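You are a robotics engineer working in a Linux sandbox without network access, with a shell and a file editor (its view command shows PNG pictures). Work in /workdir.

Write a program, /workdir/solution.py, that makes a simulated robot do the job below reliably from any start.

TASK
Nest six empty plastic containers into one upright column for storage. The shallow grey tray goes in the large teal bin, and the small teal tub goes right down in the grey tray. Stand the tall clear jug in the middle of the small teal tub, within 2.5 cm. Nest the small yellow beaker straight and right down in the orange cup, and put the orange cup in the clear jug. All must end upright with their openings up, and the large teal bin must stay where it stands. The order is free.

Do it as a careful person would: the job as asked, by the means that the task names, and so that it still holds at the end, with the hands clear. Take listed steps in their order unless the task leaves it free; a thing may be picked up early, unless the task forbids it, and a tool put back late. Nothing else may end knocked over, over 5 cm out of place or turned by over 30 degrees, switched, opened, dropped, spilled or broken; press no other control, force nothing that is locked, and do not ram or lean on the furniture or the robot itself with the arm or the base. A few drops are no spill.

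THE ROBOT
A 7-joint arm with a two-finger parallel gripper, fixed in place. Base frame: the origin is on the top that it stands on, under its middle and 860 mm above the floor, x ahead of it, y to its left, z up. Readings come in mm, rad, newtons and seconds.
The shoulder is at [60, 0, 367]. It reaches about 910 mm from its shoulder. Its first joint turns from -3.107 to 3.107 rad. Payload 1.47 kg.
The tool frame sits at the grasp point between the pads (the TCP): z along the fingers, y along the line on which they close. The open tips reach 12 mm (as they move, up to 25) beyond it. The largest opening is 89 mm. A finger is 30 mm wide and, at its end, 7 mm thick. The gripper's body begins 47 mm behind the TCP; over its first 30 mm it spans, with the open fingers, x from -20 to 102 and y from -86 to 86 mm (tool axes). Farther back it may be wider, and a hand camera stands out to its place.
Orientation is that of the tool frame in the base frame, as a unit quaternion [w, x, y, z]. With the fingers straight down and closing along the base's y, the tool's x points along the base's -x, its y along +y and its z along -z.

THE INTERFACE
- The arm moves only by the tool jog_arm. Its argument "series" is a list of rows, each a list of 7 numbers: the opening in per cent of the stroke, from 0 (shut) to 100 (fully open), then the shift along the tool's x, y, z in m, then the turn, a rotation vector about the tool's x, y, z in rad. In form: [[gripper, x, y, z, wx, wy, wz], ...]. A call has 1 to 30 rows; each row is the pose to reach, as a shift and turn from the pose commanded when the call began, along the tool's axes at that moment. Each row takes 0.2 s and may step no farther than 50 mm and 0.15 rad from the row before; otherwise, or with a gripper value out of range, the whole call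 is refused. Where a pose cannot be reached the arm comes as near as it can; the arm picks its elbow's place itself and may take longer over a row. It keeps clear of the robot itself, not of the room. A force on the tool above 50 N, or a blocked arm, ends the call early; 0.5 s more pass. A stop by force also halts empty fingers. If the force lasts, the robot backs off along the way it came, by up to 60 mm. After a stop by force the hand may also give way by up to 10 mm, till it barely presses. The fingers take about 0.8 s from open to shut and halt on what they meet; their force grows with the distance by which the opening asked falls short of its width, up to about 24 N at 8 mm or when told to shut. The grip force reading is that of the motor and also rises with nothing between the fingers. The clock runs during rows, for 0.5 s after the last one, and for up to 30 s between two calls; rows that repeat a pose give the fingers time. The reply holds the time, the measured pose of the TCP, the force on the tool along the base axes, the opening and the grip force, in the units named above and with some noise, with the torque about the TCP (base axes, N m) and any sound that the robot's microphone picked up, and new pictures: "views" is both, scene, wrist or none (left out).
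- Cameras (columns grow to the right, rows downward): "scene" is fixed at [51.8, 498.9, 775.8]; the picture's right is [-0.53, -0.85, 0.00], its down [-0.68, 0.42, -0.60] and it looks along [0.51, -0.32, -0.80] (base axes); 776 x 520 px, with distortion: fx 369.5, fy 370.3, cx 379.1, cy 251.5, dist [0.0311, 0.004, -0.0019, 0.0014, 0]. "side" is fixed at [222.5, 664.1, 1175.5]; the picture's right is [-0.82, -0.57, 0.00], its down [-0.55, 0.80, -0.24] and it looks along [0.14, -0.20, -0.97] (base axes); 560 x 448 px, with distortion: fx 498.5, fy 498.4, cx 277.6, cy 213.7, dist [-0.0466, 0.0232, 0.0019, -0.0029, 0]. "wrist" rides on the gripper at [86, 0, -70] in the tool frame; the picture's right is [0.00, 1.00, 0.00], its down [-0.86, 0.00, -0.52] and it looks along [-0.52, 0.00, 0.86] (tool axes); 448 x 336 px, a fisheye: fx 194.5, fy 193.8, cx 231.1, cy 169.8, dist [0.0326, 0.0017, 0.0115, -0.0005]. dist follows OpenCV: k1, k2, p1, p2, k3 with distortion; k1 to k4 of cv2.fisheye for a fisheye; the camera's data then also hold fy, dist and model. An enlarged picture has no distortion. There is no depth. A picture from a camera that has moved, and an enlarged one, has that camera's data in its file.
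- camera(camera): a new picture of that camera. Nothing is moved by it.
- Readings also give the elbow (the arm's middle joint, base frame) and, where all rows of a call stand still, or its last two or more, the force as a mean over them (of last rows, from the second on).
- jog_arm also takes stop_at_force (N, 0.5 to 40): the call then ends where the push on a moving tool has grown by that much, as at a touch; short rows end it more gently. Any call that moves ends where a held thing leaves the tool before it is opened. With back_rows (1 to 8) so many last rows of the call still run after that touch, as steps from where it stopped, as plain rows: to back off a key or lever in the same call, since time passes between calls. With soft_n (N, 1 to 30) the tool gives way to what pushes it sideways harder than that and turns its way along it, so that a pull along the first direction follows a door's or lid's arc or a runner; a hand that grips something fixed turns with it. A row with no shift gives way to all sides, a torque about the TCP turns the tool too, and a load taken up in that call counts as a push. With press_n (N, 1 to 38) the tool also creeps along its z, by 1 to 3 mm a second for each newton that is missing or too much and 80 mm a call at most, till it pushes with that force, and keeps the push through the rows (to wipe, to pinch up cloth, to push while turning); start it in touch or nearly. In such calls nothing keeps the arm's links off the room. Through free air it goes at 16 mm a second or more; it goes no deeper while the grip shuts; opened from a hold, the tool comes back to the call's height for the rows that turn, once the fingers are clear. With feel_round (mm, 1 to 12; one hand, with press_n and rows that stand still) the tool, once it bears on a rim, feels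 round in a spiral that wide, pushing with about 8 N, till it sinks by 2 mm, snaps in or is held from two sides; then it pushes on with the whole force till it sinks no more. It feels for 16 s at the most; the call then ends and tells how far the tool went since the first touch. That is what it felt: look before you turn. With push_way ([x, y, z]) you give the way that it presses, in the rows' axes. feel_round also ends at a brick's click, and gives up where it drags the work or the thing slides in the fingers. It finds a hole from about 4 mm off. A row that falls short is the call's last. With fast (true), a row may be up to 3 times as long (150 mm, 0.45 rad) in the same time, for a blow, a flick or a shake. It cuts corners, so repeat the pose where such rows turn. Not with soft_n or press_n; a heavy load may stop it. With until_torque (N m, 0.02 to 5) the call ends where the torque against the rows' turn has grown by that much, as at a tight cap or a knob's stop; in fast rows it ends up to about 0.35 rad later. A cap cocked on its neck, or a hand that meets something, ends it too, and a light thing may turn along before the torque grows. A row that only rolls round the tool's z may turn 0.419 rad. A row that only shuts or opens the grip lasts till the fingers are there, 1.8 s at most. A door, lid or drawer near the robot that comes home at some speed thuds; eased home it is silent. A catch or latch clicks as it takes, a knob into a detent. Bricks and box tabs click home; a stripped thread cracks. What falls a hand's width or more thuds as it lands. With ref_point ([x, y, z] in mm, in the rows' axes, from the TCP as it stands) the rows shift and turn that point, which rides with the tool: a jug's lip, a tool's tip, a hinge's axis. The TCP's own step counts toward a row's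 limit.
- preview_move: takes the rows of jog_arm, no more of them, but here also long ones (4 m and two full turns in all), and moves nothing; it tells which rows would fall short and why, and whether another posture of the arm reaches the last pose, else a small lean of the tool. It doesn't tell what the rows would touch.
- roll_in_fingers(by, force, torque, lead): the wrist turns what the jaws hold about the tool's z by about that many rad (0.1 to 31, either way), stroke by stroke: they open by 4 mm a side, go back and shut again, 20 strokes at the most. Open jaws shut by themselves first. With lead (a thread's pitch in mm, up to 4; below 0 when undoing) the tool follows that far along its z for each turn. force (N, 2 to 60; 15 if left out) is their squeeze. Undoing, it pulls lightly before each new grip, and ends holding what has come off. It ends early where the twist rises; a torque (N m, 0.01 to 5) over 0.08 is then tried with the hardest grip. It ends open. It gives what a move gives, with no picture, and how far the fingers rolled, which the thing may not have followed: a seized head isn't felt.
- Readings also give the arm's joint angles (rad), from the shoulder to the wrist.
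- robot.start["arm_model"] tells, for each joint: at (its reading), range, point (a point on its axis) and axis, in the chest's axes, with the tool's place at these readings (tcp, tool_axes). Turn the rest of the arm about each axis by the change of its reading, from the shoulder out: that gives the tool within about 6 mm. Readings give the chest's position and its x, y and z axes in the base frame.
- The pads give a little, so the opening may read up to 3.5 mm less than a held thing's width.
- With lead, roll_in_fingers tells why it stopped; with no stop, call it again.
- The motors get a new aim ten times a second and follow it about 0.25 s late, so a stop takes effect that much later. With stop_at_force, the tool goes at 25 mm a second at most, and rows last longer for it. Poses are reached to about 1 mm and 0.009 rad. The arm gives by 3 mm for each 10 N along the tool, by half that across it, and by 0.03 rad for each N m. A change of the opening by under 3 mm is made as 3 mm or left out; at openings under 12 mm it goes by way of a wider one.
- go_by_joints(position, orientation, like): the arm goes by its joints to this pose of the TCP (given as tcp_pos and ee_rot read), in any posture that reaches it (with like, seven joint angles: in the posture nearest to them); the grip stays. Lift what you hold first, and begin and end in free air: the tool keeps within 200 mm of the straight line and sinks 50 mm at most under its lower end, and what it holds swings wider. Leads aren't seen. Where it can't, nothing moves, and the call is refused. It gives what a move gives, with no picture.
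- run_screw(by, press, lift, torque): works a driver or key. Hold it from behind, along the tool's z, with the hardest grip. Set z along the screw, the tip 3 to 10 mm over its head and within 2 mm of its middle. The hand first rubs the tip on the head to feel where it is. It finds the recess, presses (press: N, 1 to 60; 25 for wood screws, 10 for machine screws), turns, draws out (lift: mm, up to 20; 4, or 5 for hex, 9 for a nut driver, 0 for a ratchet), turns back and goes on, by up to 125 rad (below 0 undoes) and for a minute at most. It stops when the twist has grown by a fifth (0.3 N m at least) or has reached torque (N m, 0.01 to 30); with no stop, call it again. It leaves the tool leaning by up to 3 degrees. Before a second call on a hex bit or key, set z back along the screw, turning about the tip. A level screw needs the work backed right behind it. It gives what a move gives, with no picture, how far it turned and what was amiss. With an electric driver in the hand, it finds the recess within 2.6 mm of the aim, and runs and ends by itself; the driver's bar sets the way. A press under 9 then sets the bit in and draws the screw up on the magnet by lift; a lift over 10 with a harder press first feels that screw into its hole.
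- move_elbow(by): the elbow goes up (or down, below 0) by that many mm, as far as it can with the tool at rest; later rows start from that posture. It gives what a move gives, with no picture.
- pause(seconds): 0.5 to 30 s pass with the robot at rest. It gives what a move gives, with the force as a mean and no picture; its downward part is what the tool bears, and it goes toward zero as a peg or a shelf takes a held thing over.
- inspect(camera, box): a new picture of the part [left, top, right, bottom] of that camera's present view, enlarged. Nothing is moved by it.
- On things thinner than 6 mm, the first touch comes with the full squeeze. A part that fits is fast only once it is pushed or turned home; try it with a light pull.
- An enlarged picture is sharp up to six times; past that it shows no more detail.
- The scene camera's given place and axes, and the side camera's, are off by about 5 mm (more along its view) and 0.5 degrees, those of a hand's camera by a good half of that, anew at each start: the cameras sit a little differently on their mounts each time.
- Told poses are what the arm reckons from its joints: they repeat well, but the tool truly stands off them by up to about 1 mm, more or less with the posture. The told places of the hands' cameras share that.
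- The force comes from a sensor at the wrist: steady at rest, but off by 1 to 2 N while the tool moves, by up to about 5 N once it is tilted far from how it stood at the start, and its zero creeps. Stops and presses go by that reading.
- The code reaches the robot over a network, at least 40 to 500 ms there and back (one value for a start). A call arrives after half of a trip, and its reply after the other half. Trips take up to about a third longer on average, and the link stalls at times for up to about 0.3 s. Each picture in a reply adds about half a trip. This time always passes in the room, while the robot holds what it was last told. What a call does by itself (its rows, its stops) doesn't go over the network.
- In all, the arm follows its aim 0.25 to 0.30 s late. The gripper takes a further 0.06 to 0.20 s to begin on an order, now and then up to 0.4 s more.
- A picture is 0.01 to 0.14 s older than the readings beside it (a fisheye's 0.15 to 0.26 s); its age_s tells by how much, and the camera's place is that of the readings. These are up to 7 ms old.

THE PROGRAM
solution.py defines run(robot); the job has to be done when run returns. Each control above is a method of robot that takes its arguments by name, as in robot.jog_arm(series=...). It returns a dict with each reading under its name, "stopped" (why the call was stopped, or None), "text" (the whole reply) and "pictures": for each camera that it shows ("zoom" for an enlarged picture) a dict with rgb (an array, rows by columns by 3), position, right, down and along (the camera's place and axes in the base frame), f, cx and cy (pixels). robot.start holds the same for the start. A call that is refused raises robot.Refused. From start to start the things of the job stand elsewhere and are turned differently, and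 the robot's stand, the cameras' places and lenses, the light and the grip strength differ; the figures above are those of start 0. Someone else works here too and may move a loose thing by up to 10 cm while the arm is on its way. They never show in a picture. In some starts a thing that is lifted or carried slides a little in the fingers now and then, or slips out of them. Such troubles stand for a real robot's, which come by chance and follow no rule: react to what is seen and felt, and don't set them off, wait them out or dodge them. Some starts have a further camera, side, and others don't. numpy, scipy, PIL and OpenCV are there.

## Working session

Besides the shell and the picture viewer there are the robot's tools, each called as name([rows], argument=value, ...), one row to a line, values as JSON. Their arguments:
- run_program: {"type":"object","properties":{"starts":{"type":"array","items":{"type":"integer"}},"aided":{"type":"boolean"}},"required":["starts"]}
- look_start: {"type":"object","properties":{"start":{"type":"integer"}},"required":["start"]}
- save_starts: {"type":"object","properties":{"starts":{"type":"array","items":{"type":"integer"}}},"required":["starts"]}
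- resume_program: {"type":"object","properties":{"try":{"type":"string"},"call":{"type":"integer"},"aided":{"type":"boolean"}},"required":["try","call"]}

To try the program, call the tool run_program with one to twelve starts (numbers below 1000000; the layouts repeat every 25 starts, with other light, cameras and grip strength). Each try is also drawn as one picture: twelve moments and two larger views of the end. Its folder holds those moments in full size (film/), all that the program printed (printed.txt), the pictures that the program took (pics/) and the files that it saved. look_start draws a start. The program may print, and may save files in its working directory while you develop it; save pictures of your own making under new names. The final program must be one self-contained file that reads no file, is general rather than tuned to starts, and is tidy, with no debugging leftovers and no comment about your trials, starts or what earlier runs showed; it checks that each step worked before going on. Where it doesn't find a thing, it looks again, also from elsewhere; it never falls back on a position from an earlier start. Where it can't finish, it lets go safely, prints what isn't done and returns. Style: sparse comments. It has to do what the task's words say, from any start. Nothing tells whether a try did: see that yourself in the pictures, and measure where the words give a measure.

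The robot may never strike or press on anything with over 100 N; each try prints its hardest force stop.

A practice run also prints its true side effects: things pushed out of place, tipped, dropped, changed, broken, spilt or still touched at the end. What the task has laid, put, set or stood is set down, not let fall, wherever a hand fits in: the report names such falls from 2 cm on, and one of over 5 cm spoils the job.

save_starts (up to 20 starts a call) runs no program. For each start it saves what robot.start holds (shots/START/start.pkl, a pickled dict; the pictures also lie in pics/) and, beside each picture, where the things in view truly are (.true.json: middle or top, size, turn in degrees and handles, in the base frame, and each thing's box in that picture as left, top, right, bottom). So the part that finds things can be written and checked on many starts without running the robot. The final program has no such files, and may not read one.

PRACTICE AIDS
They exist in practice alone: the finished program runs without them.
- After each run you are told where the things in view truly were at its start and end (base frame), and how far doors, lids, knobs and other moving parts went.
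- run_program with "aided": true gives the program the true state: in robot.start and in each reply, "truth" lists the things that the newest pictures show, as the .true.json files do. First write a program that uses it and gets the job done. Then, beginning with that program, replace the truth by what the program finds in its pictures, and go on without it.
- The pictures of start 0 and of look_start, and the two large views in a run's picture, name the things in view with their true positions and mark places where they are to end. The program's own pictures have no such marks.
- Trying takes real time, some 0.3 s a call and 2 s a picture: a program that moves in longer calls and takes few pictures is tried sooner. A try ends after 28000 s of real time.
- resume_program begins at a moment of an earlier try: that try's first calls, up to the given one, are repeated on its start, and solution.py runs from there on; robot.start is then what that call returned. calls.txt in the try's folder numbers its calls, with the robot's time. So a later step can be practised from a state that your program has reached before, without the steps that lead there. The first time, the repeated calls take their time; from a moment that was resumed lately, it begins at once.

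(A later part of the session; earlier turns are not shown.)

```bash
cd /workdir && cat src/d_arm.py src/e_job.py
```

```text
# ---------------------------------------------------------------- the arm

class Arm:
    def __init__(self, robot):
        self.robot = robot
        self.reading = robot.start
        self.aim = self.pose
        self.opening = STROKE
        self.holding = False

    @property
    def pose(self):
        w, x, y, z = self.reading["ee_rot"]
        T = shift(*self.reading["tcp_pos"])
        T[:3, :3] = Rotation.from_quat([x, y, z, w]).as_matrix()
        return T

    @property
    def width(self):
        return self.reading["gripper_width"]

    @property
    def roll(self):
        """The hand's roll, on the side of the last joint's stop where that joint is now."""
        last = self.reading["joint angles"][6]
        return wrap(roll(self.aim) + last) - last

    def send(self, poses, **options):
        """Runs through the poses, one a row; returns why the arm stopped early, if it did."""
        for first in range(0, len(poses), 30):
            part, back = poses[first:first + 30], inv(self.aim)
            rows = [[100 * self.opening / STROKE, *((back @ T)[:3, 3] / 1000), *rotvec(back @ T)] for T in part]
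            self.reading = self.robot.jog_arm(series=np.array(rows).tolist(), **options)
            stopped = self.reading["stopped"]
            # Rows count from the commanded pose, which is only known through the measured one.
            off, angle = apart(part[-1], self.pose)
            self.aim = blend(part[-1], self.pose, 1 if stopped or off > 4 or angle > 0.04 else 0.3)
            if self.holding and (self.width < 1 or "left the tool" in (stopped or "")):
                self.holding = False
                raise Trouble("the load slipped out of the fingers")
            if stopped:
                return stopped
        return None

    def follow(self, legs, step=40.0):
        """Follows each leg with a soft start and stop, at up to step mm a row."""
        rows, here = [], self.aim
        for leg in legs:
            way = [here] + leg
            lengths = [max(d / step, angle / (0.0033 * step), 1e-6) for d, angle in map(apart, way, way[1:])]
            marks = np.concatenate([[0], np.cumsum(lengths)])
            speeds = [0.25, 0.6] + [1.0] * max(0, int(np.ceil(marks[-1] - 1.7))) + [0.6, 0.25]
            for s in np.cumsum(speeds) / sum(speeds) * marks[-1]:
                k = min(np.searchsorted(marks, s, "right"), len(way) - 1) - 1
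                rows.append(blend(way[k], way[k + 1], (s - marks[k]) / lengths[k]))
            here = leg[-1]
        stopped = self.send(rows + [here])
        if stopped:
            raise Trouble(stopped)
        off, angle = apart(here, self.pose)
        if off > 5 or angle > 0.05:
            raise Short("the arm fell short")

    def move(self, goal, step=25.0):
        self.follow([[goal]], step)

    def square_up(self):
        """Brings the elbow over the line of reach, where it keeps clear of the stand. The hand must be high up."""
        x, y, z, w = Rotation.from_matrix(self.aim[:3, :3]).as_quat()
        with suppress(self.robot.Refused):
            self.reading = self.robot.go_by_joints(position=self.aim[:3, 3].tolist(), orientation=[w, x, y, z],
                                                   like=[polar(self.aim)[1], -0.3, 0, 2.0, 0, 1.3, 0])
            self.aim = self.pose

    def feel(self, goal, step=4.0, force=4.0):
        """Goes straight to the goal, unless it touches something first; returns whether it did."""
        off, angle = apart(self.aim, goal)
        count = int(max(off / step, angle / 0.03)) + 1
        way = [blend(self.aim, goal, k / count) for k in range(1, count + 1)]
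        return self.send(way, stop_at_force=force) is not None

    def jaws(self, opening):
        self.opening = float(np.clip(opening, 0, STROKE))
        self.send([self.aim] * 2)


# ---------------------------------------------------------------- the bench

# Slack of a fit along x, y and z and about them.
STANDING = (99, 99, 15, 0.05, 0.05, 99)
ASKEW = (99, 99, 30, 30, 30, 99)
NUDGED = (99, 99, 0.3, 0.05, 0.05, 99)
RESTING = (99, 99, 2, 0.05, 0.05, 99)
PINCHED = (50, 1.5, 50, 2, 50, 2)


class Bench:
    """What is known of the containers, and the looking that keeps it true.

    Poses are in the base frame; those of the load, outermost first, are in the tool frame.
    """

    def __init__(self, robot, arm):
        self.robot, self.arm = robot, arm
        self.poses = {}
        self.load = {}
        self.mount = np.eye(4)
        self.fixed = [camera for camera in ("scene", "side") if camera in robot.start["pictures"]]
        self.first = [View(picture, hand=self.hand()) for picture in robot.start["pictures"].values()]
        self.wide, self.wide_tool = View(robot.start["pictures"]["wrist"]), arm.pose
        self.seen = None

    def hand(self):
        return apply(self.arm.pose, hand_points(round(self.arm.width)))

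    def view(self, camera="wrist"):
        picture = self.robot.camera(camera=camera)["pictures"][camera]
        return View(picture, self.mount if camera == "wrist" else np.eye(4), self.hand())

    def close_up(self, name):
        points = apply(self.wide_tool @ inv(self.arm.pose) @ self.poses[name], SHAPES[name].surface)
        pixels, size = self.wide.project(points), np.array(self.wide.rgb.shape[1::-1])
        corners = np.clip(pixels.min(0) - 18, 0, size - 40), np.clip(pixels.max(0) + 18, 40, size)
        picture = self.robot.inspect(camera="wrist", box=np.int32(corners).ravel().tolist())["pictures"]["zoom"]
        return View(picture, self.mount, self.hand())

    def contents(self, name):
        return [n for n in SHAPES if holds(name, n, self.poses)]

    def record(self, name, T):
        """Notes a container's pose; what it holds goes with it."""
        if name in self.poses:
            turned = heading(inv(self.poses[name]) @ T)
            T = T @ turn(z=-turned if SHAPES[name].round else np.pi * (abs(turned) > np.pi / 2))
            for n in self.contents(name):
                self.poses[n] = T @ inv(self.poses[name]) @ self.poses[n]
        self.poses[name] = T

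    def fit(self, name, view, slack, span, T=None):
        shape, T = SHAPES[name], self.poses[name] if T is None else T
        others = {n: P for n, P in self.poses.items() if n != name}
        others.update({n: self.arm.pose @ P for n, P in self.load.items()})
        if lying(T):
            return Fit(name, T, view, around(name, self.poses), shift(*shape.middle(T)), slack, span)
        slack = (*slack[:5], 0.05) if shape.round else slack
        return Fit(name, T, view, others, T @ shift(z=shape.height), slack, span)

    def measure(self, name, view):
        """The best fit near the container's last pose: standing, or else askew or on its side."""
        shape, T = SHAPES[name], self.poses[name]
        fits = [self.fit(name, view, STANDING, 20, T if lying(T) else upright(T))]
        if fits[0].support < 0.85 and not shape.round:
            fits.append(self.fit(name, view, ASKEW, 20))
        elif fits[0].support < 0.72 and name in SMALL:
            x, y, _ = shape.middle(T)
            fits += [self.fit(name, view, RESTING, 25, shape.on_side(x, y, yaw)) for yaw in TURNS[::3]]
        return max(fits, key=lambda fit: fit.support * fit.count)

    def travel(self, goal, least_height=0.0):
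        points = [hand_points(round(width)) for width in {self.arm.width, max(self.arm.width, self.arm.opening)}]
        points += [apply(P, SHAPES[n].surface) for n, P in self.load.items()]
        legs = safe_route(self.arm.aim, self.arm.roll, goal, np.vstack(points), self.poses, least_height)
        self.arm.follow(legs, 32 if self.load else 42)

    def bring_camera(self, goal, least_height):
        self.arm.opening = STROKE
        with suppress(Short):
            self.travel(goal, least_height)

    def look(self, name, rolled=0.0):
        """Measures a container from close above; returns whether it is there."""
        for _ in range(3):
            before = self.poses[name]
            self.bring_camera(viewpoint(name, before, self.poses, rolled), 200)
            self.seen = self.close_up(name)
            fit = self.measure(name, self.seen)
            if fit.support < 0.72 or fit.count < 60 or fit.pose[2, 3] < -15:
                return False
            self.record(name, fit.pose)
            if apart(before, self.poses[name])[0] < 15:
                break
        return True

    def station(self, azimuth, radius=380, height=450, tilt=5 * DEG):
        place = shift(SHOULDER[0]) @ turn(z=azimuth) @ shift(radius, 0, height)
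        self.bring_camera(place @ turn(y=-tilt) @ FINGERS_DOWN, 400)

    def overview(self, azimuth):
        """Views of the bench in this direction, from two high poses of the hand and from the fixed cameras."""
        self.station(azimuth)
        self.arm.square_up()
        near = self.view()
        self.station(azimuth, 600, 430, 25 * DEG)
        return [near] + [self.view(camera) for camera in ("wrist", *self.fixed)]

    def find(self, names, azimuth):
        """Searches the bench for these containers, from further sides if need be."""
        missing = list(names)
        for aside in (0, 0.6, -0.6):
            views = self.overview(azimuth + aside)
            guesses = {name: candidates(name, views) for name in missing}
            for name, poses in guesses.items():
                self.record(name, poses[0])
            missing = [name for name, poses in guesses.items() if not any(self.holds_up(name, T) for T in poses)]
            if not missing:
                return
        raise Lost(f"not found: {', '.join(missing)}")

    def holds_up(self, name, T):
        self.record(name, T)
        try:
            return self.look(name)
        except NoWay:
            return False

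    def survey(self):
        azimuths = [polar(candidates(name, self.first, count=1)[0])[1] for name in SHAPES]
        self.find(SHAPES, np.median(azimuths) + 0.1)
        self.calibrate()
        for T in self.poses.values():
            T[2, 3] = 0

    def calibrate(self):
        """Finds how the hand's camera sits on its mount: views of the cup from three sides have to agree."""
        for _ in range(3):
            slopes, misses = [], []
            for rolled in (0.0, 1.6, -1.6):
                if self.look("cup", rolled):
                    slopes.append(np.hstack([-self.seen.pose[:3, :3], np.eye(3, 2)]))
                    misses.append(self.poses["cup"][:3, 3])
            if len(slopes) == 3:
                answer, misfit = np.linalg.lstsq(np.vstack(slopes), np.concatenate(misses), rcond=None)[:2]
                if misfit.sum() < 12:
                    self.mount = shift(*answer[:3])
                    return
            self.confirm("cup")
        raise Lost("the hand's camera gives no consistent views of the cup")

    def shows(self, inner):
        """Whether the last close view shows this container inside the one that was looked at."""
        fit = self.fit(inner, self.seen, STANDING, 20)
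        if fit.support < 0.6 or fit.count < 30:
            return False
        self.record(inner, fit.pose)
        return True

    def confirm(self, name):
        """Measures a container afresh, with a cup or beaker in it, and searches for what is not there."""
        azimuth = polar(self.poses[name])[1]
        if name == "tray" and holds("tray", "tub", self.poses):
            return
        if not self.look(name):
            self.find([name], azimuth)
        if SHAPES[name].round and not lying(self.poses[name]):
            for inner in self.contents(name):
                if not (self.shows(inner) or any(self.look(name, r) and self.shows(inner) for r in (1.2, -1.2))):
                    self.find([inner], azimuth)
                    self.confirm(inner)
                    break

    def review(self):
        """Measures everything afresh."""
        self.station(polar(self.arm.aim)[1])
        self.arm.square_up()
        for name in ("bin", "tub", "tray", "jug", "cup", "beaker"):
            if not any(holds(outer, name, self.poses) for outer in ("jug", "cup")):
                self.confirm(name)

    def spot(self, name):
        """Finds a container that has been moved a little, without travelling; returns whether it did."""
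        views = [self.view(camera) for camera in ("wrist", *self.fixed)]
        for T in candidates(name, views, self.poses[name][:2, 3], (300, 300)):
            fit = self.fit(name, views[0], STANDING, 16, T)
            if fit.support > 0.6 and fit.count > 50:
                self.record(name, fit.pose)
                return True
        return False


# ---------------------------------------------------------------- the job

class Job:
    def __init__(self, robot):
        self.arm = Arm(robot)
        self.bench = Bench(robot, self.arm)
        self.poses = self.bench.poses
        self.troubles = (Trouble, robot.Refused)
        self.grip = None
        self.failed = []
        self.wary = True

    def seated(self, name, into):
        if not holds(into, name, self.poses):
            return False
        local = inv(self.poses[into]) @ self.poses[name]
        centred = name != "jug" or np.hypot(*local[:2, 3]) < 15
        return centred and local[2, 3] < FLOOR + 4 and slant(self.poses[name]) < 4 * DEG

    def unfinished(self):
        return [(name, into) for name, into in STEPS if not self.seated(name, into)]

    def rise(self):
        """Goes straight up until the fingers are clear of the containers around them."""
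        here = self.arm.aim
        tops = [T[2, 3] + SHAPES[n].height for n, T in self.poses.items()
                if SHAPES[n].outside(apply(inv(T), here[:3, 3])) < 100]
        height = max(tops, default=0) + 55 - here[2, 3]
        if height > 25:
            self.arm.follow([[shift(z=20) @ here]], 8)
        if height > 0:
            self.arm.move(shift(z=height) @ here)

    def give_up_grip(self, reason):
        self.failed.append(self.grip.tool)
        raise Trouble(reason)

    def hover(self, name):
        """Brings the open fingers just above the grip, and makes sure that nothing below them has been moved."""
        bench, grip = self.bench, self.grip
        self.arm.opening = grip.jaws.wide
        for _ in range(3):
            try:
                bench.travel(shift(z=grip.jaws.depth + 22) @ grip.tool, 190 * (self.arm.aim[2, 3] > 190))
            except (NoWay, Short):
                self.give_up_grip(f"the hand does not get to the {name}")
            view, before = bench.view(), self.poses[name]
            fit = bench.fit(name, view, RESTING, 12)
            if fit.support < 0.47 or fit.count < 40:
                self.give_up_grip(f"the {name} is not below the fingers")
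            bench.record(name, fit.pose)
            grip.tool = self.poses[name] @ inv(before) @ grip.tool
            if posture(grip.tool)[0] > WRIST_RANGE[1] + 3:
                raise Trouble(f"the {name} has been moved")
            if apart(before, self.poses[name])[0] < 5:
                break
        for other, T in around(name, self.poses).items():
            nested = any(holds(outer, other, self.poses) for outer in self.poses)
            if self.wary and not nested and apart(T, grip.tool)[0] < 300:
                fit = bench.fit(other, view, NUDGED, 10)
                if fit.count > 80 and fit.support < 0.15:
                    raise Trouble(f"the {other} has been moved")

    def pick(self, name):
        arm, grip, jaws = self.arm, self.grip, self.grip.jaws
        arm.move(shift(z=jaws.depth + 12) @ grip.tool)
        if arm.feel(grip.tool, 5):
            self.give_up_grip(f"the hand touched something above the {name}")
        arm.jaws(0)
        if not jaws.least < arm.width < jaws.most:
            arm.jaws(max(jaws.wide, arm.width + 8))
            self.give_up_grip(f"the fingers did not shut on the {name}")
        taken = inv(grip.hold) @ inv(self.poses[name])
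        self.bench.load = {n: taken @ self.poses.pop(n) for n in [name] + self.bench.contents(name)}
        arm.holding = True
        arm.move(shift(z=25) @ arm.aim, 12)

    def watch_load(self, name, view):
        """Measures how the container sits in the fingers."""
        tool, load = self.arm.pose, self.bench.load
        fit = Fit(name, tool @ load[name], view, self.poses, tool, PINCHED, 10)
        if fit.support < 0.5:
            wider = Fit(name, tool @ load[name], view, self.poses, tool, PINCHED, 25)
            fit = wider if wider.support > fit.support + 0.1 else fit
        if fit.support < 0.22:
            self.give_up_grip(f"the {name} sits badly in the fingers")
        slid = inv(tool) @ fit.pose @ inv(load[name])
        load.update({n: slid @ P for n, P in load.items()})

    def watch_target(self, into, view):
        """Checks that the container below is still where it was measured."""
        fit = self.bench.fit(into, view, NUDGED, 8)
        if fit.count > 60 and fit.support < 0.3:
            self.arm.move(shift(z=110) @ self.arm.aim)
            if not self.bench.spot(into):
                raise Trouble(f"the {into} has been moved")
        elif fit.count > 60 and fit.support > 0.5 and (SHAPES[into].round or apart(fit.start, fit.pose)[0] > 4):
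            self.bench.record(into, fit.pose)

    def watch(self, name, into):
        view = self.bench.view()
        self.watch_load(name, view)
        self.watch_target(into, view)

    def line_up(self, name, into):
        """Brings the load over its seat and corrects until both agree; returns the tool's pose at the seat."""
        arm, shape = self.arm, SHAPES[name]
        for attempt in range(6):
            hold = inv(self.bench.load[name])
            seat = best_seat(name, into, hold, self.grip.jaws.loose, self.poses, arm.aim)[1]
            if seat is None:
                self.give_up_grip(f"there is no way to seat the {name}")
            top = max(apply(T, SHAPES[n].surface)[:, 2].max() for n, T in self.poses.items()
                      if n == into or holds(n, into, self.poses))
            above = shift(z=top + 14 - apply(seat, shape.surface)[:, 2].min()) @ seat @ hold
            off, angle = apart(arm.aim, above)
            if attempt and off < 4 and angle < 2 * DEG:
                arm.move(above)
                return seat @ hold
            self.bench.travel(above)
            self.watch(name, into)
        self.give_up_grip(f"the {name} does not stay in line with the {into}")

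    def insert(self, name, into):
        arm = self.arm
        self.watch_load(name, self.bench.view())
        for _ in range(3):
            goal = self.line_up(name, into)
            above = arm.aim
            if not arm.feel(shift(z=9) @ goal, 5):
                # In the jug the hand would touch first, and its knuckles need room to spread.
                tight = name == "cup"
                if arm.feel(shift(z=-2 if tight else -5) @ goal, 2, 3) and tight:
                    arm.move(shift(z=2) @ arm.aim)
                return
            arm.move(above)
            self.watch(name, into)
        self.give_up_grip(f"the {name} does not go down into the {into}")

    def set_down(self):
        """Lowers the load until it bears on something."""
        lowest = min(apply(self.arm.aim @ P, SHAPES[n].surface)[:, 2].min() for n, P in self.bench.load.items())
        self.arm.feel(shift(z=-lowest - 10) @ self.arm.aim, 3, 3)

    def release(self):
        """Lets go, and expects the load to stand upright on the floor below it."""
        arm, load = self.arm, self.bench.load
        name, held = next(iter(load.items()))
        x, y, _ = SHAPES[name].middle(arm.pose @ held)
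        floors = [T[2, 3] + FLOOR for n, T in self.poses.items() if holds(n, name, {n: T, name: shift(x, y, T[2, 3])})]
        standing = shift(x, y, max(floors, default=0)) @ turn(z=heading(arm.pose @ held))
        self.poses.update({n: standing @ inv(held) @ P for n, P in load.items()})
        self.bench.load, arm.holding = {}, False
        arm.jaws(max(self.grip.jaws.loose, arm.width + 5))

    def take(self, name, into):
        self.grip = best_grip(name, into, self.poses, self.failed)
        self.hover(name)
        self.pick(name)

    def stand_up(self, name):
        self.take(name, bench_seats(name, self.poses))
        try:
            self.bench.travel(shift(z=25) @ self.grip.seat @ self.grip.hold)
        except (NoWay, Short):
            self.give_up_grip(f"the {name} cannot be turned upright from this grip")
        self.set_down()
        self.release()
        self.rise()
        self.bench.confirm(name)

    def nest(self, name, into):
        for part in (into, name):
            self.bench.confirm(part)
            if lying(self.poses[part]):
                self.stand_up(part)
                return
        self.take(name, into)
        self.insert(name, into)
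        self.release()
        self.rise()
        if name == "jug":
            self.bench.look(into)
        self.bench.confirm(into if name in SMALL else name)
        if not self.seated(name, into):
            raise Trouble(f"the {name} is not seated in the {into}")

    def recover(self):
        """Puts back what is still held, and gets the hand clear."""
        with suppress(*self.troubles):
            if self.arm.holding:
                self.bench.travel(shift(z=30) @ self.grip.tool)
        with suppress(*self.troubles):
            if self.arm.holding:
                self.set_down()
        with suppress(*self.troubles):
            if self.bench.load:
                self.release()
            self.rise()

    def run(self):
        look, surveyed = self.bench.survey, False
        for _ in range(30):
            try:
                if look:
                    look()
                look, surveyed = None, True
                if not self.unfinished():
                    return
                self.nest(*self.unfinished()[0])
                self.wary = True
            except self.troubles as trouble:
                print(f"Trying again: {trouble}.")
                self.recover()
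                look, self.wary = self.bench.review if surveyed else self.bench.survey, False
        raise Lost("too many attempts")


def run(robot):
    job = Job(robot)
    try:
        job.run()
    except Lost as reason:
        print(f"Stopped: {reason}.")
    for name, into in job.unfinished():
        print(f"Not done: the {name} is not seated in the {into}.")
```

```bash
cd /workdir && cat src/c_vision.py src/z_dev.py
```

```text
# ---------------------------------------------------------------- seeing

# Per colour: weights on red, green and blue whose least sum is its tint, and the share of the brightness that counts.
TINTS = {
    "teal": ([[-1.0, 0.5, 0.5]], 0.20),
    "grey": ([[-0.65, 0.0, 1.0], [0.8, 0.0, -0.36]], 0.15),
    "blue": ([[-0.15, -0.85, 1.0]], -0.03),
    "orange": ([[1.0, -1.0, -0.3]], 0.15),
    "yellow": ([[-0.5, 1.5, -1.25]], 0.22),
}
# Corners of a lip's cross-section, outward from the wall and up from the rim.
BEAD = np.array([[-3.2, -1.7], [-2.7, -0.5], [-1.6, 0.0], [-0.5, -0.5], [0.0, -1.7]])
BEVEL = np.array([[-2.1, -1.3], [-1.3, 0.1], [3.1, -3.6]])
LIPS = {"cup": BEVEL, "beaker": BEVEL, "jug": np.array([[0.0, -3.6], [-0.2, -0.3], [3.3, -3.5]])}


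def tint(rgb, colour):
    return (rgb @ np.float32(TINTS[colour][0]).T).min(-1)


def likeness(rgb, colour):
    share = tint(rgb, colour) / (rgb.max(-1) + 20)
    return np.clip(0.5 + (share - TINTS[colour][1]) / 0.12, 0, 1)


class View:
    """A picture with its camera. What lies outside the lens or behind these points of the hand is NaN."""

    def __init__(self, picture, mount=np.eye(4), hand=np.zeros((0, 3))):
        self.lens = picture
        told = np.eye(4)
        told[:3] = np.column_stack([picture[key] for key in ("right", "down", "along", "position")])
        self.pose = told @ mount
        self.rgb = cv2.GaussianBlur(np.float32(picture["rgb"][..., :3]), (0, 0), 0.6)
        shown = np.ones(self.rgb.shape[:2], np.uint8)
        if picture.get("model") == "fisheye":
            lit = cv2.findNonZero(np.uint8(cv2.blur(self.rgb.max(-1), (5, 5)) > 12))
            shown = cv2.erode(cv2.fillConvexPoly(shown * 0, cv2.convexHull(lit), 1), np.ones((11, 11), np.uint8))
        hand = hand[(hand - self.eye) @ self.pose[:3, 2] > 30]
        for (u, v), distance in zip(self.project(hand), np.linalg.norm(hand - self.eye, axis=1)):
            cv2.circle(shown, (int(u), int(v)), int(6 * picture["f"] / distance), 0, -1)
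        self.rgb[shown == 0] = np.nan

    @property
    def eye(self):
        return self.pose[:3, 3]

    def project(self, points):
        x, y, z = np.moveaxis(apply(inv(self.pose), points), -1, 0)
        k = self.lens.get("dist")
        if self.lens.get("model") == "fisheye":
            r = np.hypot(x, y) + 1e-9
            angle = np.minimum(np.arctan2(r, z), 1.7)
            stretch = angle * np.polyval([*k[::-1], 1], angle ** 2) / r
            a, b = x * stretch, y * stretch
        else:
            a, b = x / np.maximum(z, 1e-3), y / np.maximum(z, 1e-3)
            if k is not None:
                r = np.minimum(a * a + b * b, 2.5)
                stretch = np.polyval([k[4], k[1], k[0], 1], r) + 2 * (k[2] * b + k[3] * a)
                a, b = a * stretch + k[3] * r, b * stretch + k[2] * r
        f = self.lens["f"]
        return np.stack([f * a + self.lens["cx"], self.lens.get("fy", f) * b + self.lens["cy"]], -1)

    def sample(self, points):
        """Colours at a grid of points; NaN outside the picture."""
        pixels = np.float32(np.clip(self.project(points), -10, 9999))
        return cv2.remap(self.rgb, pixels, None, cv2.INTER_LINEAR, borderValue=(np.nan,) * 3)

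    def hidden(self, points, poses):
        """Which points lie behind a wall or the floor of these containers."""
        hidden = np.zeros(len(points), bool)
        for name, T in poses.items():
            shape, back = SHAPES[name], inv(T)
            start, eye = apply(back, points), apply(back, self.eye)
            low, high = (np.clip((z - start[:, 2]) / (eye[2] - start[:, 2]), 0, 1) for z in (0, shape.height))
            t = np.linspace(low, high, 10).T[..., None]
            d = shape.outside(start[:, None] * (1 - t) + eye * t)
            hidden |= (low != high) & (d.min(1) < 4) & ((d.max(1) > -shape.wall) | (start[:, 2] < 0))
        return hidden


def upright_edges(name, T, view):
    """The rim, foot and floor of a container that is seen from above."""
    shape, up = SHAPES[name], np.array([0, 0, 1.0])
    eye = apply(inv(T), view.eye)
    foot, out = shape.ring(0, 0, max(2.5, shape.span / 25))
    section = LIPS.get(name, BEAD)
    lip = foot[:, None] + out[:, None] * section[:, :1] + up * (shape.height + section[:, 1:])

    def across(points):
        return unit(np.cross(points - eye, np.cross(up, out)))

    def beyond(a, b):
        return ((a - eye) * across(b)).sum(1)

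    extent = (lip * across(lip.mean(1))[:, None]).sum(2)
    outer, inner = (lip[np.arange(len(lip)), pick(extent, 1)] for pick in (np.argmax, np.argmin))
    bottom = foot - out * (shape.taper * shape.height + 0.6) + up * 0.5
    floor = foot - out * 4.4 + up * 5.5
    backed = beyond(bottom, outer) > 1
    clear, everywhere = name == "jug", np.ones(len(foot), bool)
    through = floor + (eye - floor) * (shape.height - FLOOR) / (eye[2] - FLOOR)
    edges = [(outer, 1, ~backed | clear, everywhere), (inner, -1, everywhere & clear, everywhere),
             (bottom, 1, everywhere, (beyond(bottom, outer) > 3) & (not clear)),
             (floor, 1, ~everywhere, (shape.outside(through) < -WALL - 4) & (not shape.round))]
    points = apply(T, np.vstack([p[shown] for p, _, _, shown in edges]))
    ways = np.vstack([sign * across(p)[shown] for p, sign, _, shown in edges]) @ T[:3, :3].T
    return points, ways, np.concatenate([kind[shown] for _, _, kind, shown in edges])


def lying_edges(name, T, view):
    """The silhouette of a round container on its side."""
    shape = SHAPES[name]
    rings = [shape.ring(0.5, -shape.taper * shape.height - 0.6), shape.ring(shape.height, -1.3),
             shape.ring(shape.height - 3.6, 1.0)]
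    corners = apply(T, np.vstack([ring for ring, _ in rings]))
    corners = corners[cv2.convexHull(np.float32(view.project(corners)), returnPoints=False)[:, 0]]
    sides = [np.linspace(a, b, int(np.linalg.norm(b - a) / 2.5) + 2) for a, b in zip(corners, np.roll(corners, -1, 0))]
    points, along = np.vstack([side[:-1] for side in sides]), np.vstack([np.diff(side, axis=0) for side in sides])
    return points, unit(np.cross(along, points - view.eye)), np.ones(len(points), bool)


def outline(name, T, view, others):
    """The container's edges in view: points, the way across each from its bright side, and which are tint edges."""
    points, ways, tinted = (lying_edges if lying(T) else upright_edges)(name, T, view)
    keep = np.isfinite(view.sample(points[None])[0, :, 0]) & ~view.hidden(points, others)
    keep &= points[:, 2] > -20
    return points[keep], ways[keep], tinted[keep]


def contrast(view, colour, points, ways, tinted, offsets):
    """How clearly an edge of this colour shows at each offset across each expected edge."""
    along = np.cross(unit(points - view.eye), ways)
    lines = points[:, None] + ways[:, None] * offsets[:, None]
    rgb = sum(view.sample(lines + s * along[:, None]) for s in (-1, 0, 1)) / 3
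    pixel = np.median(np.linalg.norm(points - view.eye, axis=1)) / view.lens["f"]
    step = offsets[1] - offsets[0]
    width = max(0.7, 0.8 * pixel, step) / step
    taps = np.arange(-int(2.5 * width), int(2.5 * width) + 1)
    side = np.maximum(-taps, 0) * np.exp(-0.5 * (taps / width) ** 2)
    before, after = (correlate1d(rgb, w / side.sum(), axis=1, mode="nearest") for w in (side, side[::-1]))
    fall = np.where(tinted[:, None], tint(before, colour) - tint(after, colour), (before - after).mean(-1))
    level = (before + after).max(-1) / 2 + 40
    inward = int(width + 0.5)
    alike = maximum_filter1d(np.nan_to_num(likeness(before, colour)), 2 * inward + 1, origin=inward)
    return np.nan_to_num(np.maximum(fall, 0) / level), alike


class Fit:
    """A container's pose fitted to its edges in a view.

    It may shift along and turn about the axes of frame; slack says how readily, in mm at its edge.
    """

    def __init__(self, name, T, view, others, frame, slack, span):
        self.name, self.start, self.view, self.others, self.frame = name, T, view, others, frame
        self.lever = SHAPES[name].span
        self.slack, self.change = np.array(slack, float), np.zeros(6)
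        self.support = self.count = 0
        while span >= 2:
            self.search(np.flatnonzero(self.slack >= 50), span)
            self.search(np.flatnonzero((self.slack >= 10) & (self.slack < 50)), 2 * span)
            span /= 2.5
        for window in (2.0, 1.2, 1.2):
            self.refine(window)

    @property
    def pose(self):
        moved = shift(*self.change[:3]) @ turn(*self.change[3:] / self.lever)
        return self.frame @ moved @ inv(self.frame) @ self.start

    def scan(self, offsets):
        """For each edge point: a pixel's size there, how it moves with the pose, and what shows across it."""
        points, ways, tinted = outline(self.name, self.pose, self.view, self.others)
        if len(points) < 10:
            return None
        pixel = np.linalg.norm(points - self.view.eye, axis=1) / self.view.lens["f"]
        local, way = apply(inv(self.frame), points) - self.change[:3], ways @ self.frame[:3, :3]
        slopes = np.hstack([way, np.cross(local, way) / self.lever])
        return pixel, slopes, *contrast(self.view, SHAPES[self.name].colour, points, ways, tinted, offsets)

    def search(self, axes, span):
        step = max(0.4, span / 16) if self.slack[axes].max(initial=0) >= 50 else max(0.4, span / 40)
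        if not len(axes) or not (scan := self.scan(step * np.arange(-40, 41))):
            return
        _, slopes, fall, alike = scan
        merit = maximum_filter1d(alike * fall / (fall + 0.12), 3)
        grid = np.array(list(product(np.linspace(-span, span, 15), repeat=len(axes))))
        places = np.clip(np.rint(grid @ slopes[:, axes].T / step).astype(int) + 40, 0, 80)
        scores = merit[np.arange(len(merit)), places].mean(1) - 0.02 * np.linalg.norm(grid, axis=1) / span
        self.change[axes] += grid[scores.argmax()]

    def refine(self, window):
        offsets = 0.25 * np.arange(-32, 33)
        self.support = self.count = 0
        if not (scan := self.scan(offsets)):
            return
        pixel, slopes, fall, alike = scan
        width = window * np.maximum(1, pixel)
        crest = (fall >= maximum_filter1d(fall, 5)) * fall * alike
        best = (crest * np.exp(-0.5 * (offsets / width[:, None]) ** 2)).argmax(1)
        strength, miss = crest[np.arange(len(best)), best], offsets[best]
        weights = (strength / (strength + 0.1)) ** 2 / (1 + (2 * miss / width) ** 2) / (0.5 + pixel) ** 2
        self.change += np.linalg.solve(slopes.T @ (weights[:, None] * slopes) + np.diag(self.slack ** -2),
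                                       slopes.T @ (weights * miss) - self.change / self.slack ** 2)
        # Support is the share of edges found, among those that fix the least certain direction.
        found = (strength > 0.03) & (np.abs(miss) < 1.3 * width)
        level = slopes[:, np.flatnonzero(self.slack >= 50)[:2]]
        self.support = eigvalsh(level[found].T @ level[found] + 3 * np.eye(2), level.T @ level + 5 * np.eye(2))[0]
        self.count = len(miss)


def rim_edges(name, view, plane):
    """For each of TURNS, a map of the edges of the container's colour that face that way in this plane."""
    colour, small, large = SHAPES[name].colour, np.ones((3, 3), np.uint8), np.ones((7, 7), np.uint8)
    rgb = view.sample(plane)
    gate = cv2.erode(np.float32(np.isfinite(rgb[..., 0])), large)
    rgb = cv2.GaussianBlur(np.nan_to_num(rgb), (0, 0), 0.7)
    shade = tint(rgb, colour)
    if name == "jug":
        shade = 2 * cv2.morphologyEx(shade, cv2.MORPH_TOPHAT, large)
    else:
        gate *= cv2.dilate(cv2.erode(likeness(rgb, colour), small), large)
    gx, gy = (-cv2.Sobel(shade, cv2.CV_32F, k, 1 - k) / 4 / (rgb.max(-1) + 40) for k in (1, 0))
    size = np.hypot(gx, gy) + 1e-6
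    merit = gate * size / (size + 0.1)
    facing = (np.maximum((gx * c + gy * s) / size, 0) for c, s in np.float32([np.cos(TURNS), np.sin(TURNS)]).T)
    return np.array([cv2.dilate(merit * (f * f) * (f * f), small) for f in facing])


def candidates(name, views, centre=(500, 0), reach=(500, 900), count=3, cell=3.0):
    """The likeliest upright poses of a container in this part of the bench, best first."""
    shape = SHAPES[name]
    xs, ys = (np.arange(c - r, c + r, cell) for c, r in zip(centre, reach))
    plane = np.dstack([*np.meshgrid(xs, ys), np.full((len(ys), len(xs)), shape.height)])
    maps = sum(rim_edges(name, view, plane) for view in views)
    pad = int(shape.span / cell) + 3
    maps = np.pad([cv2.GaussianBlur(m, (0, 0), 1) for m in maps], ((0, 0), (pad, pad), (pad, pad)))
    points, normals = shape.ring(0, 3 if shape.round else 0, shape.span / 7)
    yaws = [0] if shape.round else np.arange(0, 180, 4) * DEG
    scores = np.zeros((len(yaws), len(ys), len(xs)), np.float32)
    for score, yaw in zip(scores, yaws):
        ways = np.rint((np.arctan2(normals[:, 1], normals[:, 0]) + yaw) / TURNS[1]).astype(int) % len(TURNS)
        for way, (i, j, _) in zip(ways, np.rint(apply(turn(z=yaw), points) / cell).astype(int) + pad):
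            score += maps[way, j:j + len(ys), i:i + len(xs)] / len(points)
    best, found = scores.max(0), []
    for _ in range(count):
        j, i = np.unravel_index(best.argmax(), best.shape)
        found.append(shift(xs[i], ys[j]) @ turn(z=yaws[scores[:, j, i].argmax()]))
        cv2.circle(best, (int(i), int(j)), int(25 / cell), -1, -1)
    return found



import pickle, traceback, sys, time
TRUE={'bin':'room caddy','tray':'lotion tray','tub':'capsule tub','jug':'litre jug','cup':'measuring cup','beaker':'small beaker'}
def wrist_distance(T): return posture(T)[0]
LOG=[]; ST={'job':None,'truth':{},'depth':0,'last':None}
def say(*a):
    j=ST['job']; print('%4.0f'%(j.arm.reading['time'] if j else 0),*a,file=open('say.txt','a'))
def brief(T): return '%s y%.0f t%.1f'%(np.round(T[:3,3],1),heading(T)/DEG,slant(T)/DEG)
def tru(n):
    t=ST['truth'].get(TRUE[n]); return ' TRUE %s y%d t%d'%(t['centre'],t['yaw'],t['tilt']) if t else ''
class Spy:
    def __init__(s,r):
        s.r=r; s.start=dict(r.start); s.Refused=r.Refused
        if 'wrist' not in (s.start.get('pictures') or {}): s.start['pictures']={c:r.camera(camera=c)['pictures'][c] for c in ('scene','wrist')}
    def keep(s,o,cam):
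        for t in o.get('truth') or []:
            if 'size' in t: ST['truth'][t['name']]=t
        c=list(o['pictures'].values())[0]; j=ST['job']; f=sys._getframe(3)
        tag=f.f_code.co_name+' '+str(f.f_locals.get('name',''))
        LOG.append(dict(tag=tag,cam=cam,meta={k:v for k,v in c.items() if k!='rgb'},png=cv2.imencode('.png',c['rgb'])[1],truth=o.get('truth'),tool=j.arm.pose,width=j.arm.width,poses=dict(j.poses),load=dict(j.bench.load),mount=j.bench.mount,time=j.arm.reading['time']))
        return o
    def camera(s,**k): return s.keep(s.r.camera(**k),k['camera'])
    def inspect(s,**k): return s.keep(s.r.inspect(**k),k['camera'])
    def jog_arm(s,**k):
        o=s.r.jog_arm(**k)
        if o['stopped']: say('   stop:',o['stopped'][:90],o['tcp_pos'],o['wrist_force'],o['gripper_width'],o.get('sound') or '')
        return o
    def __getattr__(s,k): return getattr(s.r,k)
_fit=Fit.__init__
def fit_init(s,name,T,*a):
    _fit(s,name,T,*a); f=sys._getframe(1)
    while f.f_code.co_name in('fit','<genexpr>','<listcomp>','measure'): f=f.f_back
    P=s.pose@shift(z=SHAPES[name].height/2)
    if f.f_code.co_name=='hover' and name!=f.f_locals['name'] and (s.support>.4 or s.count<80): return
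    say('  fit #%d %s %s s%.2f n%d'%(len(LOG)-1,f.f_code.co_name,name,s.support,s.count),np.round(s.change,1),brief(P),tru(name))
Fit.__init__=fit_init
def trace(cls,m,after=None):
    g=getattr(cls,m)
    def w(s,*a,**k):
        say(m,*[x for x in a if isinstance(x,(str,list)) and len(x)<9])
        try: r=g(s,*a,**k)
        except Exception as e: say('  RAISED in',m,repr(e)); raise
        if after: say('  ->',after(s,r,*a))
        return r
    setattr(cls,m,w)
trace(Arm,'square_up',lambda s,r:np.round(s.reading['joint angles'],1)); trace(Job,'nest'); trace(Job,'recover'); trace(Job,'stand_up'); trace(Bench,'review'); trace(Bench,'find'); trace(Bench,'spot')
trace(Bench,'calibrate',lambda s,r:(np.round(s.mount[:3,3],1),np.round(rotvec(s.mount)/DEG,2)))
trace(Job,'hover',lambda s,_,*a:(lambda g:'grip cost %.1f roll %.0f slant %.0f/%.0f wd %.0f hold %s'%(g.cost,roll(g.tool)/DEG,slant(g.tool@FINGERS_DOWN)/DEG,slant(g.hold@FINGERS_DOWN)/DEG,wrist_distance(g.tool),np.round(g.hold[:3,3])))(s.grip))
trace(Job,'pick',lambda s,r,*a:(s.arm.width,s.arm.reading['wrist_force']))
trace(Job,'line_up',lambda s,r,*a:'goal %s wd %.0f'%(np.round(r[:3,3],1),wrist_distance(r)))
trace(Job,'release',lambda s,r,*a:(s.arm.reading['tcp_pos'],s.arm.reading['wrist_force']))
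_Job=Job.__init__
def job_init(s,r): _Job(s,r); ST['job']=s
Job.__init__=job_init
_run=run
def run(robot):
    t0=time.process_time()
    try: _run(Spy(robot))
    except Exception: traceback.print_exc(file=sys.stdout); say(traceback.format_exc())
    finally:
        j=ST['job']; say('END cpu %.0f'%(time.process_time()-t0),j.unfinished(),{n:brief(T) for n,T in j.poses.items()}); pickle.dump(LOG,open('log.pkl','wb'))
```

```bash
cd /workdir && cat t_57.py; cat plantest.py; cat t_view.py; cat t_moves.py; cat dev.py; ls runs | tail -30
```

```text
from dev import *
L=pickle.load(open('runs/019_start57/log.pkl','rb'))
for i in (13,14,15):
    e=L[i]; print(e['tag'],e['time'],e['tool'][:3,3].round(),posture(e['tool']),slant(e['tool']@FINGERS_DOWN)/DEG)
e=L[14]; P=dict(L[15]['poses'])
g=best_grip('beaker','cup',P,[]); print(g.tool.round(2),g.cost,posture(g.tool),posture(shift(z=32)@g.tool),roll(g.tool)/DEG)
pts=np.vstack([hand_points(78),hand_points(89)])
legs=safe_route(e['tool'],roll(e['tool']),shift(z=32)@g.tool,pts,P,190)
for leg in legs:
    for T in leg: print(T[:3,3].round(),np.round(posture(T)),round(slant(T@FINGERS_DOWN)/DEG),round(clearance(apply(T,pts),P)))
    print()
import solution as S, pickle, json, glob, time, sys, numpy as np
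from solution import *
TRUE={'bin':'room caddy','tray':'lotion tray','tub':'capsule tub','jug':'litre jug','cup':'measuring cup','beaker':'small beaker'}
for s in range(25):
    T={}
    for f in glob.glob(f'shots/{s}/pics/*.true.json'):
        for t in json.load(open(f))['things']: T[t['name']]=t
    poses={n:shift(*T[m]['centre'][:2])@turn(z=T[m]['yaw']*DEG) for n,m in TRUE.items()}
    out='%2d'%s; t0=time.time()
    for name,into in STEPS:
        viewpoint(name,poses[name],poses,0); viewpoint(into,poses[into],poses,0)
        g=best_grip(name,into,poses,[])
        if g is None: out+=' NONE '+name; break
        c,Tt=best_seat(name,into,g.hold,g.jaws.loose,poses,g.tool)
        oth={n:P for n,P in poses.items() if n!=name and not holds(name,n,poses)}
        out+=" | %s c%.0f+%.0f wd%.0f sl%.0f/%.0f r%.0f gap%.0f"%(name[:3],g.cost,c,posture(Tt@g.hold)[0],slant(g.tool@FINGERS_DOWN)/DEG,slant(g.hold@FINGERS_DOWN)/DEG,roll(g.tool)/DEG,hand_clearance(g.tool,g.jaws.wide,oth))
        load=[n for n in poses if holds(name,n,poses)]
        if name in('beaker','cup'): Tt=poses[into]@shift(z=3)
        for n in load: poses[n]=Tt@inv(poses[name])@poses[n]
        poses[name]=Tt
    print(out,'%.1fs'%(time.time()-t0))
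from dev import *
for name in ('beaker','cup','jug','tub'):
  for r in (110,130,160,200,250,300,350,420):
    T=shift(60+r*.7,-r*.7); out='%s %d'%(name,r)
    for rolled in (0,1.6):
      try:
        v=viewpoint(name,T,{name:T},rolled); eye=apply(v,np.array([86,0,-70.])); s=unit(apply(T,np.array([0,0,SHAPES[name].height]))-eye)
        out+=' | r%.0f z%.0f tilt%.0f sight %.0f dist %.0f wd %.0f back %.0f'%(polar(v)[0],v[2,3],slant(v@FINGERS_DOWN)/DEG,np.arccos(-s[2])/DEG,np.linalg.norm(apply(T,np.array([0,0,SHAPES[name].height]))-eye),*posture(v))
      except NoWay: out+=' | none'
    print(out)
print(posture(shift(440,0,450)@turn(y=-5*DEG)@FINGERS_DOWN))
from dev import *
for d in sorted(glob.glob('runs/0[01][0-9]_start*')):
    try: L=pickle.load(open(d+'/log.pkl','rb'))
    except Exception: continue
    first={}; held=set(); out=''
    for e in L:
        if not isinstance(e,dict) or 'truth' not in e: continue
        held|=set(e.get('load') or {})
        for n in SHAPES:
            t=tt(e['truth'],n)
            if not t or n in held or t['centre'][2]>SHAPES[n].height/2+1 or t['tilt']>3: continue
            p=np.array(t['centre'][:2])
            if n in first and np.linalg.norm(p-first[n][0])>15:
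                q,y=first[n]; rad=unit(q-[60,0]); dv=p-q
                out+=' | %s r%.0f>%.0f d%.0f dir%.0f dyaw%.0f'%(n,np.linalg.norm(q-[60,0]),np.linalg.norm(p-[60,0]),np.linalg.norm(dv),np.degrees(np.arctan2(rad[0]*dv[1]-rad[1]*dv[0],rad@dv)),t['yaw']-y)
            first[n]=(p,t['yaw'])
    if out: print(d[5:],out)
from logs import *
import json, glob, time, sys
from mont import mont
for f in ('a_geom','b_plan','c_vision'):
    try: exec(compile(open(f'src/{f}.py').read(),f,'exec'))
    except FileNotFoundError: pass
TRUE={'bin':'room caddy','tray':'lotion tray','tub':'capsule tub','jug':'litre jug','cup':'measuring cup','beaker':'small beaker'}
def tp(truth,n):
    for t in truth or []:
        if t['name']==TRUE[n] and 'size' in t: return shift(*t['centre'])@turn(z=t['yaw']*DEG)@shift(z=-t['size'][2]/2)
def tt(truth,n):
    for t in truth or []:
        if t['name']==TRUE[n] and 'size' in t: return t
def mkview(e,mount=np.eye(4)):
    return View(e['c'],mount,apply(e['tool'],hand_points(round(e['width']))) if e['cam']=='wrist' else np.zeros((0,3)))
def draw(view,name,T,others={},im=None,sc=1):
    if im is None: im=cv2.resize(np.ascontiguousarray(view.lens['rgb'][...,::-1]),None,fx=sc,fy=sc,interpolation=cv2.INTER_CUBIC)
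    p,w,t=outline(name,T,view,others)
    if len(p):
      for q,kk in zip((view.project(p)+.5)*sc-.5,t): cv2.circle(im,(int(round(q[0])),int(round(q[1]))),1,(0,0,255) if kk else (255,0,255),-1)
    return im
def rest(name): return [99,99,.01,.01,.01,.01 if SHAPES[name].round else 99]

def startview(st,k):
    w,x,y,z=st['ee_rot']; T=shift(*st['tcp_pos']); T[:3,:3]=Rotation.from_quat([x,y,z,w]).as_matrix()
    return View(st['pictures'][k],np.eye(4),apply(T,hand_points(89)))
def wrist_distance(T): return posture(T)[0]
014_start39
015_start31
015_start36
015_start39
015_start41
015_start42
015_start43
015_start44
015_start45
015_start46
015_start47
015_start48
015_start49
016_start14
017_start14
018_start14
019_start36
019_start45
019_start56
019_start57
019_start61
019_start64
019_start66
019_start67
019_start70
019_start72
019_start73
019_start74
020_start57
021_start67
```

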